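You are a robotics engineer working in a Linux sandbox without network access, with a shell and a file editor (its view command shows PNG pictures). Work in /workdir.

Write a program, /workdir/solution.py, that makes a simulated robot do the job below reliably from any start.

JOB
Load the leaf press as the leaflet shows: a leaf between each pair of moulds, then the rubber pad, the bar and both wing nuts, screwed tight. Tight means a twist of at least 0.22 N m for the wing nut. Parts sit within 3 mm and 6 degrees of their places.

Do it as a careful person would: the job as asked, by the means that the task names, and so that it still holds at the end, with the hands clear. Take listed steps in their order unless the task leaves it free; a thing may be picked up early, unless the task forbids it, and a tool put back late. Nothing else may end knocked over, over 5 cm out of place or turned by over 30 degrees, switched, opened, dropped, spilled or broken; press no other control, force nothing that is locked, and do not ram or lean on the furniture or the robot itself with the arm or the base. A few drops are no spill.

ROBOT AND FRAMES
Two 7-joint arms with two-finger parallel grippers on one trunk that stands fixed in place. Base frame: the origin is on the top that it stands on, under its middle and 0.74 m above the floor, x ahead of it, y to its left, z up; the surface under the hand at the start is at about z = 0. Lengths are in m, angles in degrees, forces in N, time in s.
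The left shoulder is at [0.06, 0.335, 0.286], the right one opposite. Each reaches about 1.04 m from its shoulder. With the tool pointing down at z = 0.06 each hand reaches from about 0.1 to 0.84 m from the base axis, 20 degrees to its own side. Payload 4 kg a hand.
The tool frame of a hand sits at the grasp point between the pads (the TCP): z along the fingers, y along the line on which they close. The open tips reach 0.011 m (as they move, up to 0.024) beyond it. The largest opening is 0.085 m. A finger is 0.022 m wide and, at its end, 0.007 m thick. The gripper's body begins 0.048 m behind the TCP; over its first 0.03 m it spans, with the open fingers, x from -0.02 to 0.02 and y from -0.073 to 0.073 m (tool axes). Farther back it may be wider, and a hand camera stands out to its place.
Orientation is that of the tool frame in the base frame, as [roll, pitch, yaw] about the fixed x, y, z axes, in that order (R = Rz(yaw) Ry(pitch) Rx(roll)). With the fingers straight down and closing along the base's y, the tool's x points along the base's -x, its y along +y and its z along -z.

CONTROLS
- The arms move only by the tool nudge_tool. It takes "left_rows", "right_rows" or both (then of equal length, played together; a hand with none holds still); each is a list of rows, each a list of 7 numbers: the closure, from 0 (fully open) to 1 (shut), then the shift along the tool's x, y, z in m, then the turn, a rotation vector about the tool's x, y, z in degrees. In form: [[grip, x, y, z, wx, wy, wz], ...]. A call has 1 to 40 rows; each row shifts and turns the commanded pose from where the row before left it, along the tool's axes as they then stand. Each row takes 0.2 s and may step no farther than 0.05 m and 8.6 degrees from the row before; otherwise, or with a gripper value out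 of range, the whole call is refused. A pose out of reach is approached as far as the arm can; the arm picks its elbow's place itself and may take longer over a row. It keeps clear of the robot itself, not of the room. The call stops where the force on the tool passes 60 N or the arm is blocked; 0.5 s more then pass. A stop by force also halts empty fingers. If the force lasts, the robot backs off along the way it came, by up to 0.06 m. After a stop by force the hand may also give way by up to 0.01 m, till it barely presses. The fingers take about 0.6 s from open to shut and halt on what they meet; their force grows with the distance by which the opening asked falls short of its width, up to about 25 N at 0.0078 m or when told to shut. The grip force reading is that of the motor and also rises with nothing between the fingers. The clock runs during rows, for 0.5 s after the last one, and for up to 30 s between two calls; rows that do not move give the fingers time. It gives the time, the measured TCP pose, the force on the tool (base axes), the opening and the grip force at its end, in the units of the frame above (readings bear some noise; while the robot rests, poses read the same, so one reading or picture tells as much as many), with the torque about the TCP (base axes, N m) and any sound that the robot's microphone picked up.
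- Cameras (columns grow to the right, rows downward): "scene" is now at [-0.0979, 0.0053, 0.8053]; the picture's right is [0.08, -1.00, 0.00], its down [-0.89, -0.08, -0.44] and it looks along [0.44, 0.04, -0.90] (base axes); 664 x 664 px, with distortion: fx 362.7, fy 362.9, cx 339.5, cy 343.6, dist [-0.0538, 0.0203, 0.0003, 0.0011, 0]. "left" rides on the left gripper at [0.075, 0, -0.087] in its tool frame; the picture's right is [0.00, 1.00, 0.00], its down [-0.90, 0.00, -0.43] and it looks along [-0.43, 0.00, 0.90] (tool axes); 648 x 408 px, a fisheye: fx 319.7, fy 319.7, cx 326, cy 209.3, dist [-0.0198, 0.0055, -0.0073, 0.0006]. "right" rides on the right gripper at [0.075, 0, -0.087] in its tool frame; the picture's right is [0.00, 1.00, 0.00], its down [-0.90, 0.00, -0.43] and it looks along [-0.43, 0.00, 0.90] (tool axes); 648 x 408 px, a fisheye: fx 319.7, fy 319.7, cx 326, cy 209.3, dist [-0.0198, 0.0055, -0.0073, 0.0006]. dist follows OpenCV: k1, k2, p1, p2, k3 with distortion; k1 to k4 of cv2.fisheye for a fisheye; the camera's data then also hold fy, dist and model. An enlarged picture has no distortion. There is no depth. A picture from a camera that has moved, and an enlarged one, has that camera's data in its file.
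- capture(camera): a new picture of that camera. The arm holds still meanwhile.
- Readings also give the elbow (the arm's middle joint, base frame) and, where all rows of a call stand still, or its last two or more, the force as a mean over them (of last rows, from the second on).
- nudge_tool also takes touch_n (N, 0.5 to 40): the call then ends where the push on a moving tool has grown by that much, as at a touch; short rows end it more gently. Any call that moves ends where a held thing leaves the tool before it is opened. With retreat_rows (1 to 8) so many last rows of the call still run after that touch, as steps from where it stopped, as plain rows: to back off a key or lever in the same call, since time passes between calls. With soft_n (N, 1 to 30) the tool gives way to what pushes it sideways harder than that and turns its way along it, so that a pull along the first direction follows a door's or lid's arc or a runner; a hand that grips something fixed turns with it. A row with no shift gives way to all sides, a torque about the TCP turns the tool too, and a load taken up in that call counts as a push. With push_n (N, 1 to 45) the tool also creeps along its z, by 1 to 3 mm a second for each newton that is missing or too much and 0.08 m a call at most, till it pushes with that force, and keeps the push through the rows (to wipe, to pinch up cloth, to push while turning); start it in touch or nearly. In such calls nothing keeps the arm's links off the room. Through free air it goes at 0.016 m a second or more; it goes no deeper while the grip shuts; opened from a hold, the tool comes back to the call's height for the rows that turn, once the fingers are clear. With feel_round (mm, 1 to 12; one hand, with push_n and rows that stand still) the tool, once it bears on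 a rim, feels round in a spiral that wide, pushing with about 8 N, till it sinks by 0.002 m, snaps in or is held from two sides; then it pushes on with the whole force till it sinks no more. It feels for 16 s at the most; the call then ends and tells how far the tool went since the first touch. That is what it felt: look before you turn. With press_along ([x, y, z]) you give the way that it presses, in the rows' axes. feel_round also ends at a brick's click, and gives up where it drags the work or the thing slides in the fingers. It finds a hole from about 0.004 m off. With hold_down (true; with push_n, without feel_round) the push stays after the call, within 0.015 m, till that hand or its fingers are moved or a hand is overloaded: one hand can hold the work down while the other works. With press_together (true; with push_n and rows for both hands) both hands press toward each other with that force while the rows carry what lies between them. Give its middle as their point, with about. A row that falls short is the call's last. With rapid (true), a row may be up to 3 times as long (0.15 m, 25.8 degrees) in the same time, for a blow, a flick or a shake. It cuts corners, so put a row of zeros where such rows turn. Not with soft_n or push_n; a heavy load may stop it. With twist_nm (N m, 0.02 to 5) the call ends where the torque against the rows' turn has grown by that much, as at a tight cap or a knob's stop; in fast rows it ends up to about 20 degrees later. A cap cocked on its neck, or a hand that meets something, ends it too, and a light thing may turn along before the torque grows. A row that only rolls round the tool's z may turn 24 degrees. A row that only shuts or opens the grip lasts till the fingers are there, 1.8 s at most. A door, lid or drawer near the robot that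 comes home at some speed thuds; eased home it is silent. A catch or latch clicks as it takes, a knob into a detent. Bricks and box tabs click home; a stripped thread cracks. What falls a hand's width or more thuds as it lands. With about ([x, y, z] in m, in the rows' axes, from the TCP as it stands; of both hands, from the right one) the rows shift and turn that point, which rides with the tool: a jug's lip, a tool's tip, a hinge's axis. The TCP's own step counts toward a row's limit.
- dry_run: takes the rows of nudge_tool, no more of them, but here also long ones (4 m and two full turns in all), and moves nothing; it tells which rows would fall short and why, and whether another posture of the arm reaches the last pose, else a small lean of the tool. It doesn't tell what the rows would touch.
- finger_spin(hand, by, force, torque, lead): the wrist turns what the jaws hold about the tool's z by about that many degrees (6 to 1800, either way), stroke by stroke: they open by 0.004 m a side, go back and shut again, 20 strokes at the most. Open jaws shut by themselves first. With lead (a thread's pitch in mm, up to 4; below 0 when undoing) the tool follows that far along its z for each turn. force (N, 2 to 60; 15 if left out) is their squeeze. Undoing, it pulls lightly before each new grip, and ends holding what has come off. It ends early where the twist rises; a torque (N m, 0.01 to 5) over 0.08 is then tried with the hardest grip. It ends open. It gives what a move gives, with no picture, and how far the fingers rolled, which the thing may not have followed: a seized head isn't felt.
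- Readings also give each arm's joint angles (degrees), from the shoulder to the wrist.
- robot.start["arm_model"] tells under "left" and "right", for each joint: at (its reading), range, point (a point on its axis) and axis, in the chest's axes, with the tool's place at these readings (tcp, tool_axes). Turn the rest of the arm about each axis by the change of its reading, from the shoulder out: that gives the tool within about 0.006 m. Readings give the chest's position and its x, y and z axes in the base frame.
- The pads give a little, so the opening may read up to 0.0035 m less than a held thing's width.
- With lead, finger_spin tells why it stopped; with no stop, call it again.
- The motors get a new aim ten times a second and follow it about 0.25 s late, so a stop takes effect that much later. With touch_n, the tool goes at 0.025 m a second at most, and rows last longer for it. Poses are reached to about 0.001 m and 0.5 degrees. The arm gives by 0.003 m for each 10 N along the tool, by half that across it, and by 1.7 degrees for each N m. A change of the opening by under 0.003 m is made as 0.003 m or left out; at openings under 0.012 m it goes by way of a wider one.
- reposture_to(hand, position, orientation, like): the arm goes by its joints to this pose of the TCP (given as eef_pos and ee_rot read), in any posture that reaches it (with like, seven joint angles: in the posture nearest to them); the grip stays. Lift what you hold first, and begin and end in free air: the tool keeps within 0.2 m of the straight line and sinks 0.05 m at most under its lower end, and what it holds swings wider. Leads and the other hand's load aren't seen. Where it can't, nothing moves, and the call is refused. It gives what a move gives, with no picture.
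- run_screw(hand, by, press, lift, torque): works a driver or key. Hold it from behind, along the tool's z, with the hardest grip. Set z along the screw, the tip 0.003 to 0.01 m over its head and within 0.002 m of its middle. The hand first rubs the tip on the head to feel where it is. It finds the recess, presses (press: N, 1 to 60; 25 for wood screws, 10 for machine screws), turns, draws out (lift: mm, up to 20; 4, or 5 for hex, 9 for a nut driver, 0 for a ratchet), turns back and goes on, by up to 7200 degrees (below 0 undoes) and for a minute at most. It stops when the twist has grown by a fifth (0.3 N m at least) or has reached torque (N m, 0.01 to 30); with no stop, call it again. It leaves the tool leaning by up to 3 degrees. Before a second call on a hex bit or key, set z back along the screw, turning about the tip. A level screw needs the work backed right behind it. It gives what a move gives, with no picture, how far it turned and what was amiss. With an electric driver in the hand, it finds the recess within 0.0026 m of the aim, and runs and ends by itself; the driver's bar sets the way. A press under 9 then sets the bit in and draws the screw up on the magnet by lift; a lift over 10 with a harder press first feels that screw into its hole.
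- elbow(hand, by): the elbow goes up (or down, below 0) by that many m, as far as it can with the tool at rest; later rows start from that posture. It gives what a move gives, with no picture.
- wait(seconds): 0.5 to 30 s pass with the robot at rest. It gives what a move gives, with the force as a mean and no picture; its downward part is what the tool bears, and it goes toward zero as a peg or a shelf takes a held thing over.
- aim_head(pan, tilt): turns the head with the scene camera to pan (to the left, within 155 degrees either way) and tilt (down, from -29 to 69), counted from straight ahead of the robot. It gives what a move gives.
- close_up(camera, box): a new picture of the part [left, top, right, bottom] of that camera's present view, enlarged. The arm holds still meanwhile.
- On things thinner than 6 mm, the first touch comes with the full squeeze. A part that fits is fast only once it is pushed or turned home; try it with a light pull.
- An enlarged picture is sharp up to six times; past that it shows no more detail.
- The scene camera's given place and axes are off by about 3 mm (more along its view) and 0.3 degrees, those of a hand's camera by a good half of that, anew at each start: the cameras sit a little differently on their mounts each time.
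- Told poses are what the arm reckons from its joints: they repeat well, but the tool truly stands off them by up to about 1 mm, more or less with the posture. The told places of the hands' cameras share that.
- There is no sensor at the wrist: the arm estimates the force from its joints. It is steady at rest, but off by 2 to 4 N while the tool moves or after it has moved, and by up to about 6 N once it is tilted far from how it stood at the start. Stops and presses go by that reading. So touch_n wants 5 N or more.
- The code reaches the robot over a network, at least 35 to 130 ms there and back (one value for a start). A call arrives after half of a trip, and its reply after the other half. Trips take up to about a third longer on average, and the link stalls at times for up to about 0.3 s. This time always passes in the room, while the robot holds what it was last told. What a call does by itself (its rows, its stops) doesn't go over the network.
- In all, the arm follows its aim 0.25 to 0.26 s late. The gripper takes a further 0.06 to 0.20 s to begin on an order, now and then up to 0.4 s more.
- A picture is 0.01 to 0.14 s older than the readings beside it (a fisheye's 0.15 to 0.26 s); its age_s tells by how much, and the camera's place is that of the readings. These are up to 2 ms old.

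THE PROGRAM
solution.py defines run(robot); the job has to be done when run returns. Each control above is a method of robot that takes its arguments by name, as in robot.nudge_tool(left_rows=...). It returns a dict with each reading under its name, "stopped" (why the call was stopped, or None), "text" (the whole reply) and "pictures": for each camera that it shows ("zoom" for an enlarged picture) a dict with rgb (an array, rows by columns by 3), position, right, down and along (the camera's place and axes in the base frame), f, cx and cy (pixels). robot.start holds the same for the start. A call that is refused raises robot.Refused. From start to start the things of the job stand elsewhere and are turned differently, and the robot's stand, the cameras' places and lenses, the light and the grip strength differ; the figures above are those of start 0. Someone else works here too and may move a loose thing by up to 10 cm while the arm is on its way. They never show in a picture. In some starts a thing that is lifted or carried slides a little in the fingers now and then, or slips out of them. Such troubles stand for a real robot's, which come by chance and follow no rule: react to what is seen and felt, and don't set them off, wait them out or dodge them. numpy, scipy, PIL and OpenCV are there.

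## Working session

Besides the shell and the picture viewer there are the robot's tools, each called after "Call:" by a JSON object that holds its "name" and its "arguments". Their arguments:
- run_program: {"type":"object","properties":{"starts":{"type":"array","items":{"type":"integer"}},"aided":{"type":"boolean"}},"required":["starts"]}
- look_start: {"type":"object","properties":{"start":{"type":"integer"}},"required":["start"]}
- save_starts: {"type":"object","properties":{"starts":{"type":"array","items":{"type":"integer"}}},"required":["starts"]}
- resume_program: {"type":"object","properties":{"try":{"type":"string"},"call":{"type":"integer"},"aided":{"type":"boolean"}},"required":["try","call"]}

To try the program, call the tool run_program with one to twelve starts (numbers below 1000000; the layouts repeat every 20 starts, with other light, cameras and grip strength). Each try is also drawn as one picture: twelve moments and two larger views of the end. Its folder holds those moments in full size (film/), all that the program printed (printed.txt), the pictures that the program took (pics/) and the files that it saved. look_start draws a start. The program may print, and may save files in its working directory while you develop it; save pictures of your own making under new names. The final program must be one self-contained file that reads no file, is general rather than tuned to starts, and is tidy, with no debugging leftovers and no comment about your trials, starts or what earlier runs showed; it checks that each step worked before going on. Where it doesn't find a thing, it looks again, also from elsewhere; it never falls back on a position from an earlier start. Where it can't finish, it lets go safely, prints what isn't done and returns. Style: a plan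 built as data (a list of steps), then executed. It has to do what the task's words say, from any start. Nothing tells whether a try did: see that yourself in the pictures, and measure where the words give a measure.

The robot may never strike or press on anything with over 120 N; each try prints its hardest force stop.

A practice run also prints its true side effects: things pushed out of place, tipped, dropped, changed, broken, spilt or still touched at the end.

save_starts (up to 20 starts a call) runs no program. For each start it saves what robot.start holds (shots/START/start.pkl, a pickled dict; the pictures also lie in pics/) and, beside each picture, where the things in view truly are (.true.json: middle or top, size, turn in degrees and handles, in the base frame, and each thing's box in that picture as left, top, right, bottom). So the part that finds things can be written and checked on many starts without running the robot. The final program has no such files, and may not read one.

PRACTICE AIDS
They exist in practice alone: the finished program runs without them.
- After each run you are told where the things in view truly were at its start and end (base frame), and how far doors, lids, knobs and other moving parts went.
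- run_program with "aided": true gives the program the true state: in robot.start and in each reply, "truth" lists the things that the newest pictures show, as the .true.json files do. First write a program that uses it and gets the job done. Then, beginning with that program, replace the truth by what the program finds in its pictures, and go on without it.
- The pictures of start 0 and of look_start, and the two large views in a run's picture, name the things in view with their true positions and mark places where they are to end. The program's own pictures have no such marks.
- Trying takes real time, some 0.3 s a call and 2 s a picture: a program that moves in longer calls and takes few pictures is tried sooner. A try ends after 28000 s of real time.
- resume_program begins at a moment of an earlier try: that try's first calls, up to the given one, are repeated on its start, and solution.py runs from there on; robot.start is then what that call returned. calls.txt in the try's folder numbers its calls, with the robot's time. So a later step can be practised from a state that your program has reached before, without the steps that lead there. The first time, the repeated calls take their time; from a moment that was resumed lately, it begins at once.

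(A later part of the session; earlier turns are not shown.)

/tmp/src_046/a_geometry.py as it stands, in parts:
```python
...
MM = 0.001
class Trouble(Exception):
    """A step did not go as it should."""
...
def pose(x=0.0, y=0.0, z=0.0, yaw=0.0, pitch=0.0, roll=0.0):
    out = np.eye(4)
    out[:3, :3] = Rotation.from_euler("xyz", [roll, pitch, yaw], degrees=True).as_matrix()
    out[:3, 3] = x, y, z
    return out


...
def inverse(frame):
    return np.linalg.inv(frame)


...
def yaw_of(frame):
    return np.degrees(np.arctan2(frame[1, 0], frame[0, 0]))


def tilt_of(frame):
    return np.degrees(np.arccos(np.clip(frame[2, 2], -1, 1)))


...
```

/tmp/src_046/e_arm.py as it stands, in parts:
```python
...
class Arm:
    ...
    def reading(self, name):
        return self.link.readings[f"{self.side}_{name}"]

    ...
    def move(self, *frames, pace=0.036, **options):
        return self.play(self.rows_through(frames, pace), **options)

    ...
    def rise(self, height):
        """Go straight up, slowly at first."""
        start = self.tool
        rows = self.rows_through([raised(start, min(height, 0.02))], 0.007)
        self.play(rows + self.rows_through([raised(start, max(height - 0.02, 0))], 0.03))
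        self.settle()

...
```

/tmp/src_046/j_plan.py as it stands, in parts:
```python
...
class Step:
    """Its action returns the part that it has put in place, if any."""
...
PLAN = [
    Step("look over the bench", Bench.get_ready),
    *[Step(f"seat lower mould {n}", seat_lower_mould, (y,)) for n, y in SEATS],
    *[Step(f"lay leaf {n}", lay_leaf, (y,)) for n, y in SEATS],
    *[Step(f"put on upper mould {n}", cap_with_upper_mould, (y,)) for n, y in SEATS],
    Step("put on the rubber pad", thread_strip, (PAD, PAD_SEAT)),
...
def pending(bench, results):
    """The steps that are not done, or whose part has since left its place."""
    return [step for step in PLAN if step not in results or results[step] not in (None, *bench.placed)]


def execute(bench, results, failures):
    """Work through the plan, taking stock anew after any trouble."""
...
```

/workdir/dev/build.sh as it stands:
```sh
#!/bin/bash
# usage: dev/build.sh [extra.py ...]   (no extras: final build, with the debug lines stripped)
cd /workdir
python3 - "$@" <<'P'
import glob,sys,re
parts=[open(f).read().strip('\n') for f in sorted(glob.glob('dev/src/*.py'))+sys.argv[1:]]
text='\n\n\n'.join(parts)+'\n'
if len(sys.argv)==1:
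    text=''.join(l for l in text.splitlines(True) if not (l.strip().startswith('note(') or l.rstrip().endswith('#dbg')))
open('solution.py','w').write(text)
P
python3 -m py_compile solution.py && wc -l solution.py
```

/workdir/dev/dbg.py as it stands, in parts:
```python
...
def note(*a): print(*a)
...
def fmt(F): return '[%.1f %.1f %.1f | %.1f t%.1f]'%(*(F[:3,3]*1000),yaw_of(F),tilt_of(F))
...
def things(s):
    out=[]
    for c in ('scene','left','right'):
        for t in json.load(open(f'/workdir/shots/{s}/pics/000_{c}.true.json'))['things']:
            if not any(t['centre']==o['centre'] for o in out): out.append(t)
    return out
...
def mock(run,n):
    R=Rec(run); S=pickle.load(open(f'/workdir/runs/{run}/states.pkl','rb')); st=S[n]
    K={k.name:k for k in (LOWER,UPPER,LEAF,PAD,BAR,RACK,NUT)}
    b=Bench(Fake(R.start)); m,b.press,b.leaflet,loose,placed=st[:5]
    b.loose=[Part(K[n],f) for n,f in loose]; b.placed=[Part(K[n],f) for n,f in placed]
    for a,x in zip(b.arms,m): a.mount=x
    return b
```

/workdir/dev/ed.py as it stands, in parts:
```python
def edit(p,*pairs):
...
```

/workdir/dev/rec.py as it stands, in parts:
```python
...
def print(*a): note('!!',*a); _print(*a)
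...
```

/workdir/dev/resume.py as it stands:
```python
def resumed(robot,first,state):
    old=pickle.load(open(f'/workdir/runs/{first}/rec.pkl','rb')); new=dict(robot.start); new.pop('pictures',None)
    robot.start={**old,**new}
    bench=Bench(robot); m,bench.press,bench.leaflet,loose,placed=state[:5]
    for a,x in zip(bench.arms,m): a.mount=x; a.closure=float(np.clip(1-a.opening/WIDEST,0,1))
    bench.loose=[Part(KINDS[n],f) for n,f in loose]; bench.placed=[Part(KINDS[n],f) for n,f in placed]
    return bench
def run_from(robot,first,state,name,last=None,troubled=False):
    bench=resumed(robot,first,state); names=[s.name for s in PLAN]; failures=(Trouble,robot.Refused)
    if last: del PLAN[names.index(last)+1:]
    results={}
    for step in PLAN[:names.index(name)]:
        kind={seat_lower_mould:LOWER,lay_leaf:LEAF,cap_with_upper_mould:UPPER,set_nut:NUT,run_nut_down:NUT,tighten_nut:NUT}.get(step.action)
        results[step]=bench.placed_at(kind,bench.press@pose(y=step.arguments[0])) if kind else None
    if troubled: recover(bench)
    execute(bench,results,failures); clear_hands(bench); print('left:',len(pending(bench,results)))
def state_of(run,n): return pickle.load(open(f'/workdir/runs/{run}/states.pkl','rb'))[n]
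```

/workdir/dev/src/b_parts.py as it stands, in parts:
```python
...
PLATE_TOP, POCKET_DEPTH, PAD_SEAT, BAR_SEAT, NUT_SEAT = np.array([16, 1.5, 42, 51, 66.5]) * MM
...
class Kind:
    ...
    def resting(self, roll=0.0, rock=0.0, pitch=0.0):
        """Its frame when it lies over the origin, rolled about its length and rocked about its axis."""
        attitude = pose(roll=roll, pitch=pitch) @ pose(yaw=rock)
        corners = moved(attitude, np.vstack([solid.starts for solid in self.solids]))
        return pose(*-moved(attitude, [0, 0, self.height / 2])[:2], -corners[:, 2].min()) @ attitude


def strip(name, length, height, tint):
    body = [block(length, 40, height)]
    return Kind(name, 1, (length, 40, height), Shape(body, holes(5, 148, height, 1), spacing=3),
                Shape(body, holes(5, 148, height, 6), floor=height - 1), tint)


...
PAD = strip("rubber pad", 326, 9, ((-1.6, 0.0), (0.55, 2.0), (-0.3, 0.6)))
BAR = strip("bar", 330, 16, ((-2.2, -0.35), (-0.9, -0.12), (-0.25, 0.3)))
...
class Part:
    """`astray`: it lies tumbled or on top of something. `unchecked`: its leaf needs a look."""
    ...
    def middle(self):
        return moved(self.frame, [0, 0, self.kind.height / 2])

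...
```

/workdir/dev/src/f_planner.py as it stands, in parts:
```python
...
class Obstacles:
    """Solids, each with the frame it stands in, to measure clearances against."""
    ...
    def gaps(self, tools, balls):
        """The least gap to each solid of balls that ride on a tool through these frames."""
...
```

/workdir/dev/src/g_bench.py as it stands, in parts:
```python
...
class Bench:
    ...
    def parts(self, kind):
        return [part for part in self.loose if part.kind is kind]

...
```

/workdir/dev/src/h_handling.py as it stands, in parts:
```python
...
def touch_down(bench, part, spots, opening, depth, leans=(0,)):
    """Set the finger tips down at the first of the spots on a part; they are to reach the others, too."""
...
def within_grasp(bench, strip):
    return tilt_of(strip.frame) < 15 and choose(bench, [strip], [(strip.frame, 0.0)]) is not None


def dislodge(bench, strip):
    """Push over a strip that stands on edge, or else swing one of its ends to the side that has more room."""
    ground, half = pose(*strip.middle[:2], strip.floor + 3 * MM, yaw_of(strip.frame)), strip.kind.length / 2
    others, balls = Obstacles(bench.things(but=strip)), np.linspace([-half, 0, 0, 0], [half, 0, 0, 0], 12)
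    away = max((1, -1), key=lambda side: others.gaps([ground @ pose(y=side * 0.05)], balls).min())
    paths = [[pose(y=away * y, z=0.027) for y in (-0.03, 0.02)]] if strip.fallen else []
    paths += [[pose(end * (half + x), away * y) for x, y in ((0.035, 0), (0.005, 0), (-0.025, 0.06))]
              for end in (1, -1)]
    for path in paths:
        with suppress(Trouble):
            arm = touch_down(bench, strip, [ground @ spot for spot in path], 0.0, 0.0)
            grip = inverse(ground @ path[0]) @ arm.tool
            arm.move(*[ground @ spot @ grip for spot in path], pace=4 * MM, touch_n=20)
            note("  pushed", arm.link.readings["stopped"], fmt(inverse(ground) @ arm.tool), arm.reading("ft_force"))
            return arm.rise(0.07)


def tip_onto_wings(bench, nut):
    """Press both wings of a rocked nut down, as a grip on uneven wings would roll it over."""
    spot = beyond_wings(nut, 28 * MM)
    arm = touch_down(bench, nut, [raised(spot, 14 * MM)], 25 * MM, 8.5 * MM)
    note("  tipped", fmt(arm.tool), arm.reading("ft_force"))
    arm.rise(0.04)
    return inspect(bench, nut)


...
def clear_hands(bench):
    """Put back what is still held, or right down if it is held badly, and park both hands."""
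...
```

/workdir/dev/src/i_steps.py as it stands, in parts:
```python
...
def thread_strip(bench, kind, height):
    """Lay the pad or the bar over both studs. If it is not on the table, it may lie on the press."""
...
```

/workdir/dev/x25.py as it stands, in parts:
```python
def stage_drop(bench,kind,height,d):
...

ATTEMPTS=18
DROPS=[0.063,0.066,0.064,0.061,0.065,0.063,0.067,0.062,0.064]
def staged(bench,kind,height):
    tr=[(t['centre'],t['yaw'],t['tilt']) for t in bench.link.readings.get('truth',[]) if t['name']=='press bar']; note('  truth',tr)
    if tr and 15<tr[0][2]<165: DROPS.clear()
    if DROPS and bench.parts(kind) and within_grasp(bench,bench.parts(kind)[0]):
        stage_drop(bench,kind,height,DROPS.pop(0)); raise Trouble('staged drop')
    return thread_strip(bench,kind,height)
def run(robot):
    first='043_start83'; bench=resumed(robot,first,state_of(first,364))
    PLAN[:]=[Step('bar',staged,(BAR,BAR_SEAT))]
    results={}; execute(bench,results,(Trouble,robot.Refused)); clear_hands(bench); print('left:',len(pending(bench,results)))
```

```bash
cd /workdir; cut -c1-200 runs/062_start83/log.txt | grep -v "^ *[0-9]*   \(hole\|in hand\|stud\|speck\|wing nut\|rack\|felt\|lowered\|wiggled\|ends\|right grip\)\|^ *[0-9]* bar$" | tail -45
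```

```text
133   hunted [398.4 -88.8 20.2 | -89.7 t89.9] floor -0.4 0.80
143   pushed None [139.6 59.9 25.0 | 179.9 t179.9] [-1.3, -0.9, -1.3]
145 !! bar: the bar did not lie where it could be gripped
164   bar
164   truth [([0.41, -0.07, 0.02], -88.0, 90)]
171   hunted [401.8 -71.4 20.4 | 92.0 t90.0] floor -0.4 0.86
176   pushed None [140.4 -59.8 24.7 | -0.1 t179.9] [-1.4, 1.1, -0.7]
178 !! bar: the bar did not lie where it could be gripped
195   bar [418.8 -89.3 0.0 | 90.2 t0.0]
195   truth [([0.414, -0.086, 0.02], -89.0, 90)]
201   hunted [405.9 -86.7 20.2 | -89.8 t88.8] floor -0.1 0.91
208   pushed None [139.3 60.1 24.0 | 179.8 t179.9] [-1.4, -0.1, -1.0]
210 !! bar: the bar did not lie where it could be gripped
229   bar [422.4 -71.7 0.0 | 92.0 t0.0]
229   truth [([0.418, -0.068, 0.02], -88.0, 90)]
235   hunted [409.7 -69.7 19.9 | -87.9 t88.8] floor -0.8 0.89
242   pushed None [139.5 59.8 24.2 | -179.9 t179.8] [0.2, 0.1, -1.7]
244 !! bar: the bar did not lie where it could be gripped
261   bar [425.7 -54.3 0.0 | 93.9 t0.0]
261   truth [([0.421, -0.051, 0.02], -86.0, 90)]
264   sighted [8.5 -6.3 0.0 | -0.2 t0.0] 0.70
270   sighted [-0.0 0.5 -1.4 | -0.1 t0.0] 0.44
270 !! bar: the bar is no longer where it was
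287   bar [425.6 -54.5 0.0 | 93.9 t0.0]
287   truth [([0.421, -0.051, 0.02], -86.0, 90)]
290   sighted [21.9 -6.8 0.0 | -0.2 t0.0] 0.70
297   sighted [-0.0 0.7 -0.8 | 0.2 t0.0] 0.28
297 !! bar: the bar is no longer where it was
314   bar [425.6 -54.4 0.0 | 93.9 t0.0]
314   truth [([0.421, -0.051, 0.02], -86.0, 90)]
320   hunted [413.0 -52.8 19.7 | 94.0 t88.9] floor -0.8 0.88
326   pushed None [139.9 -59.3 24.7 | -0.0 t179.6] [-1.4, 0.3, -0.9]
328 !! bar: the bar did not lie where it could be gripped
345   bar [430.1 -71.0 0.0 | 92.4 t0.0]
345   truth [([0.426, -0.067, 0.02], -88.0, 90)]
351   hunted [418.0 -69.1 19.9 | -88.0 t88.9] floor -0.8 0.89
361   pushed None [-1.1 19.8 51.7 | 179.8 t179.8] [-1.2, 0.4, -0.9]
363 !! bar: the bar did not lie where it could be gripped
380   bar [457.3 -69.1 0.0 | 92.1 t0.0]
380   truth [([0.456, -0.066, 0.008], -88.0, 0)]
386   hunted [455.8 -67.1 0.0 | 92.1 t1.0] floor -0.9 0.88
389   sighted [-0.3 0.2 0.0 | 0.0 t0.0] 0.96
393   sighted [-0.0 -0.2 0.3 | 0.0 t0.0] 0.94
417   placed [-1.3 0.2 0.1 | -0.4 t0.1] corner 0.4 0.98
429 !! left: 0
```

```bash
cd /workdir; cat > /tmp/e6.py <<'E'
exec(open('dev/ed.py').read())
edit('h_handling.py',
 (('''def dislodge(bench, strip):''','''def tip_onto_wings'''),
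 '''def dislodge(bench, strip):
    """Push a strip to the side that has more room, high up if it stands on edge.

    If no finger fits in behind it, it is pushed along so that an end comes free.
    """
    level, behind = (0.03, 0.027) if strip.fallen else (0.003, 0.038)
    ground, half = pose(*strip.middle[:2], strip.floor + level, yaw_of(strip.frame)), strip.kind.length / 2
    others, balls = Obstacles(bench.things(but=strip)), np.linspace([-half, 0, 0, 0], [half, 0, 0, 0], 12)
    away = max((1, -1), key=lambda side: others.gaps([ground @ pose(y=side * 0.05)], balls).min())
    pushes = [((x, -away * behind), (x, away * 0.02)) for x in (0, half - 0.012, 0.012 - half)]
    pushes += [((end * (half + 0.035), 0), (end * (half - 0.04), 0)) for end in (1, -1)]
    for push, turn in itertools.product(pushes, (0, 90)):
        start, end = (ground @ pose(*spot, yaw=turn) for spot in push)
        with suppress(Trouble):
            arm = touch_down(bench, strip, [start, end], 0.0, 0.0)
            arm.move(end @ inverse(start) @ arm.tool, pace=4 * MM, touch_n=20)
            note("  pushed", push, turn, arm.link.readings["stopped"], fmt(inverse(ground) @ arm.tool), arm.reading("ft_force"))
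            return arm.rise(0.07)


'''))
E
python3 /tmp/e6.py; cat > /tmp/t7.py <<'E'
exec(open('/workdir/dev/dbg.py').read())
class Stop(BaseException): pass
def travel(arm,goal,alone=True): raise Stop(arm.side,fmt(inverse(b.press)@goal))
for kind,(x,y),rest in ((BAR,(68,-12),BAR.resting(90)),(BAR,(59,0),BAR.resting(90)),(BAR,(72,0),np.eye(4)),(BAR,(72,50),np.eye(4)),(PAD,(-79,15),np.eye(4)),(PAD,(-71,0),np.eye(4)),(PAD,(-71,-50),np.eye(4)),(PAD,(-69,0),PAD.resting(25)),(PAD,(-69,50),PAD.resting(25)),(BAR,(66,0),BAR.resting(-25)),(PAD,(-56,0),PAD.resting(60))):
    b=mock('043_start83',321); b.travel=travel
    p=Part(kind,b.press@pose(x*MM,y*MM,0,90)@rest,True); b.loose=[q for q in b.loose if q.kind is not kind]+[p]
    try: dislodge(b,p); print(kind.name,x,y,'none')
    except Stop as e: print(kind.name,x,y,'%.0f'%tilt_of(p.frame),within_grasp(b,p),e)
E
python3 /tmp/t7.py
```

```text
bar 68 -12 90 False ('right', '[41.0 141.0 94.4 | 90.0 t180.0]')
bar 59 0 90 False ('right', '[32.0 153.0 94.4 | -0.0 t180.0]')
bar 72 0 0 False ('right', '[72.0 200.0 67.4 | 90.0 t180.0]')
bar 72 50 0 False ('right', '[34.0 203.0 67.4 | 90.0 t180.0]')
rubber pad -79 15 0 False ('right', '[-79.0 213.0 67.4 | 90.0 t180.0]')
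rubber pad -71 0 0 False ('right', '[-71.0 198.0 67.4 | 90.0 t180.0]')
rubber pad -71 -50 0 False ('left', '[-33.0 -201.0 67.4 | -90.0 t180.0]')
rubber pad -69 0 25 False ('right', '[-69.0 198.0 67.4 | 90.0 t180.0]')
rubber pad -69 50 25 False ('right', '[-31.0 201.0 67.4 | 90.0 t180.0]')
bar 66 0 25 False ('right', '[66.0 200.0 67.4 | 90.0 t180.0]')
rubber pad -56 0 60 False ('right', '[-29.0 151.0 94.4 | -0.0 t180.0]')
```

```bash
cd /workdir; python3 - <<'E'
s=open('dev/x25.py').read()
s=s[:s.index('ATTEMPTS=18')]+'''ATTEMPTS=18
DROPS={BAR:[0.063,0.066,0.064,0.061,0.065,0.063,0.067,0.062,0.064],PAD:[0.064,0.047,0.062,0.049,0.068,0.06]}
def staged(bench,kind,height):
    tr=[(t['centre'],t['yaw'],t['tilt']) for t in bench.link.readings.get('truth',[]) if t['name']==('press bar' if kind is BAR else 'rubber pad')]; note('  truth',tr)
    if tr and 15<tr[0][2]<165: DROPS[kind].clear()
    if DROPS[kind] and bench.parts(kind) and within_grasp(bench,bench.parts(kind)[0]):
        stage_drop(bench,kind,height,DROPS[kind].pop(0)); raise Trouble('staged drop')
    DROPS[kind].clear()
    return thread_strip(bench,kind,height)
def run(robot):
    first='043_start83'; bench=resumed(robot,first,state_of(first,321))
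    PLAN[:]=[Step('pad',staged,(PAD,PAD_SEAT)),Step('bar',staged,(BAR,BAR_SEAT))]
    results={}; execute(bench,results,(Trouble,robot.Refused)); clear_hands(bench); print('left:',len(pending(bench,results)))
'''
open('dev/x25.py','w').write(s)
E
dev/build.sh dev/resume.py dev/x25.py dev/rec.py
```

```text
2206 solution.py
```

Call:
{"name": "resume_program", "arguments": {"try": "043_start83", "call": 321, "aided": true}}

```text
start 83: the program ran to its end; ended at 1241 s after 441 calls; force stops 0; side effects: none; picture: runs/063_start83/film.png
truly, at the start (base frame, m): lower mould middle [0.259, 0.136, 0.011], turned -91.0 degrees; leaf blank middle [0.462, 0.228, 0.019], turned -85.0 degrees; upper mould middle [0.224, -0.321, 0.006], turned -81.0 degrees; lower mould middle [0.144, 0.195, 0.011], turned -117.0 degrees; leaf blank middle [0.467, 0.173, 0.019], turned -85.0 degrees; upper mould middle [0.225, -0.406, 0.006], turned 1.0 degrees; lower mould middle [0.361, 0.158, 0.011], turned -99.0 degrees; leaf blank middle [0.471, 0.117, 0.019], turned -85.0 degrees; upper mould middle [0.325, -0.323, 0.006], turned -92.0 degrees; lower mould middle [0.272, 0.293, 0.011], turned -98.0 degrees; leaf blank middle [0.476, 0.061, 0.019], turned -85.0 degrees; upper mould middle [0.328, -0.449, 0.006], turned -110.0 degrees; rubber pad middle [0.186, -0.074, 0.005], turned -103.0 degrees; press bar middle [0.474, -0.15, 0.008], turned -91.0 degrees; wing nut middle [0.419, -0.374, 0.012], turned -46.0 degrees; wing nut middle [0.42, -0.476, 0.01], turned 2.0 degrees
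truly, at the end (base frame, m): lower mould middle [0.338, -0.175, 0.027], turned -91.0 degrees; upper mould middle [0.337, -0.11, 0.036], turned -90.0 degrees; lower mould middle [0.337, -0.11, 0.027], turned 90.0 degrees; upper mould middle [0.339, -0.042, 0.036], turned -90.0 degrees; lower mould middle [0.338, 0.023, 0.027], turned 90.0 degrees; upper mould middle [0.338, -0.175, 0.036], turned -90.0 degrees; lower mould middle [0.339, -0.042, 0.027], turned -90.0 degrees; upper mould middle [0.339, 0.023, 0.036], turned 90.0 degrees; rubber pad middle [0.338, -0.075, 0.046], turned -90.0 degrees; press bar middle [0.337, -0.075, 0.059], turned -90.0 degrees; wing nut middle [0.419, -0.374, 0.012], turned -46.0 degrees; wing nut middle [0.42, -0.476, 0.01], turned 2.0 degrees; green stock box middle [0.648, 0.374, 0.029], turned -88.0 degrees; leaf rest middle [0.493, 0.15, 0.009], turned -76.0 degrees
pad: staged drop
pad: staged drop
pad: staged drop
pad: the rubber pad did not lie where it could be gripped
bar: staged drop
bar: staged drop
bar: staged drop
bar: staged drop
bar: staged drop
bar: the bar did not lie where it could be gripped
bar: the bar did not lie where it could be gripped
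left: 0
```

```bash
cd /workdir; cut -c1-200 runs/063_start83/log.txt | grep  "truth\|!!\|pushed\|hunted\|placed" | tail -45
```

```text
  0   truth [([0.186, -0.074, 0.005], -103.0, 0)]
 20 !! pad: staged drop
 39   truth [([0.256, -0.061, 0.005], -95.0, 0)]
 57 !! pad: staged drop
 74   truth [([0.229, -0.063, 0.005], -99.0, 180)]
 87 !! pad: staged drop
104   truth [([0.258, -0.063, 0.013], -95.0, 154)]
110   hunted [259.9 -63.4 10.1 | 85.0 t26.2] floor 0.5 0.95
116   pushed ((np.float64(0.198), 0), (np.float64(0.123), 0)) 0 None [123.2 -0.1 24.1 | -0.3 t179.8] [-1.0, 3.4, -1.6]
118 !! pad: the rubber pad did not lie where it could be gripped
137   truth [([0.253, -0.114, 0.005], -94.0, 180)]
174   placed [-0.3 1.2 -0.0 | -0.1 t0.1] corner 0.2 0.96
174   truth [([0.474, -0.15, 0.008], -91.0, 0)]
189 !! bar: staged drop
206   truth [([0.474, -0.151, 0.008], -91.0, 0)]
219 !! bar: staged drop
236   truth [([0.428, -0.101, 0.008], -97.0, 0)]
249 !! bar: staged drop
266   truth []
281 !! bar: staged drop
298   truth [([0.462, -0.085, 0.011], -94.0, 3)]
314 !! bar: staged drop
331   truth [([0.415, -0.077, 0.008], -91.0, 0)]
338   hunted [412.7 -76.3 3.6 | 88.9 t8.8] floor 0.1 0.75
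344   pushed ((np.float64(0.2), 0), (np.float64(0.125), 0)) 0 None [125.8 0.8 24.1 | -0.2 t179.9] [-1.1, 2.0, -2.2]
346 !! bar: the bar did not lie where it could be gripped
363   truth [([0.414, -0.127, 0.008], -91.0, 0)]
369   hunted [413.9 -128.1 0.1 | 88.8 t0.5] floor -0.3 0.77
375   pushed ((np.float64(-0.153), 0.038), (np.float64(-0.153), -0.02)) 0 None [-153.3 -21.3 25.2 | -179.9 t179.6] [-1.0, 0.2, -1.5]
377 !! bar: the bar did not lie where it could be gripped
394   truth [([0.44, -0.126, 0.008], -80.0, 0)]
429   placed [0.0 2.0 -0.2 | -0.3 t0.1] corner 0.2 0.98
441 !! left: 0
```

```bash
cd /workdir; rm -rf /tmp/src_064; cp -r dev/src /tmp/src_064; dev/build.sh; python3 dev/lint.py; dev/build.sh dev/rec.py; grep -n "!!" -B6 runs/046_start89/log.txt | cut -c1-170 | grep -B14 -A3 "can be gripped" | head -50; echo; grep -n "!!\|SOUND" runs/046_start97/log.txt | cut -c1-150
```

```text
2096 solution.py
unused def run
2157 solution.py
109-314   hunted [336.3 -159.6 7.9 | -5.1 t20.6] floor -1.2 0.92
110-314 put on upper mould 3
111-322   mould [0.8 -0.2 0.0 | 0.0 t0.0] 0.93
112-322   leaf [0.4 -0.2 0.0 | 0.6 t0.0] 0.96
113-322   left grip 80 lean 0 cost 0.9 [485.6 193.7 0.0 | 0.0 t0.0]
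114-325   sighted [2.1 0.9 0.0 | 0.1 t0.0] 0.40
115:325 !! put on upper mould 3: the upper mould is no longer where it was
--
131-370   mould [0.6 -1.2 0.0 | -0.2 t0.0] 0.92
132-376   lowered False [ 0.39 -0.2  -0.16] [-3.1, -1.8, 3.0]
133-380   placed [0.4 -0.9 -0.1 | 0.0 t0.5] corner 0.1 0.79
134-380 put on upper mould 4
135-383   mould [0.3 -0.7 0.0 | -0.0 t0.0] 0.94
136-383   leaf [0.0 0.2 0.0 | -0.0 t0.0] 0.88
137:383 !! put on upper mould 4: no upper mould lies where it can be gripped
--
151-433   mould [0.1 -0.6 0.0 | -0.1 t0.0] 0.94
152-433   leaf [-0.1 0.2 0.0 | -0.4 t0.0] 0.82

99:279 !! put on upper mould 3: the right hand was stopped on its way
111:307 !! put on upper mould 3: the upper mould is no longer where it was
124:339   SOUND heard: thud
126:339 !! put on upper mould 3: the right hand was stopped on its way
211:637 !! put on the right wing nut: the right hand was stopped on its way
226:704   SOUND heard: thud
228:704 !! put on the right wing nut: the right hand was stopped on its way
246:780 !! put on the right wing nut: the right hand was stopped on its way
327:1075 !! The press is loaded and both wing nuts are tight.
```

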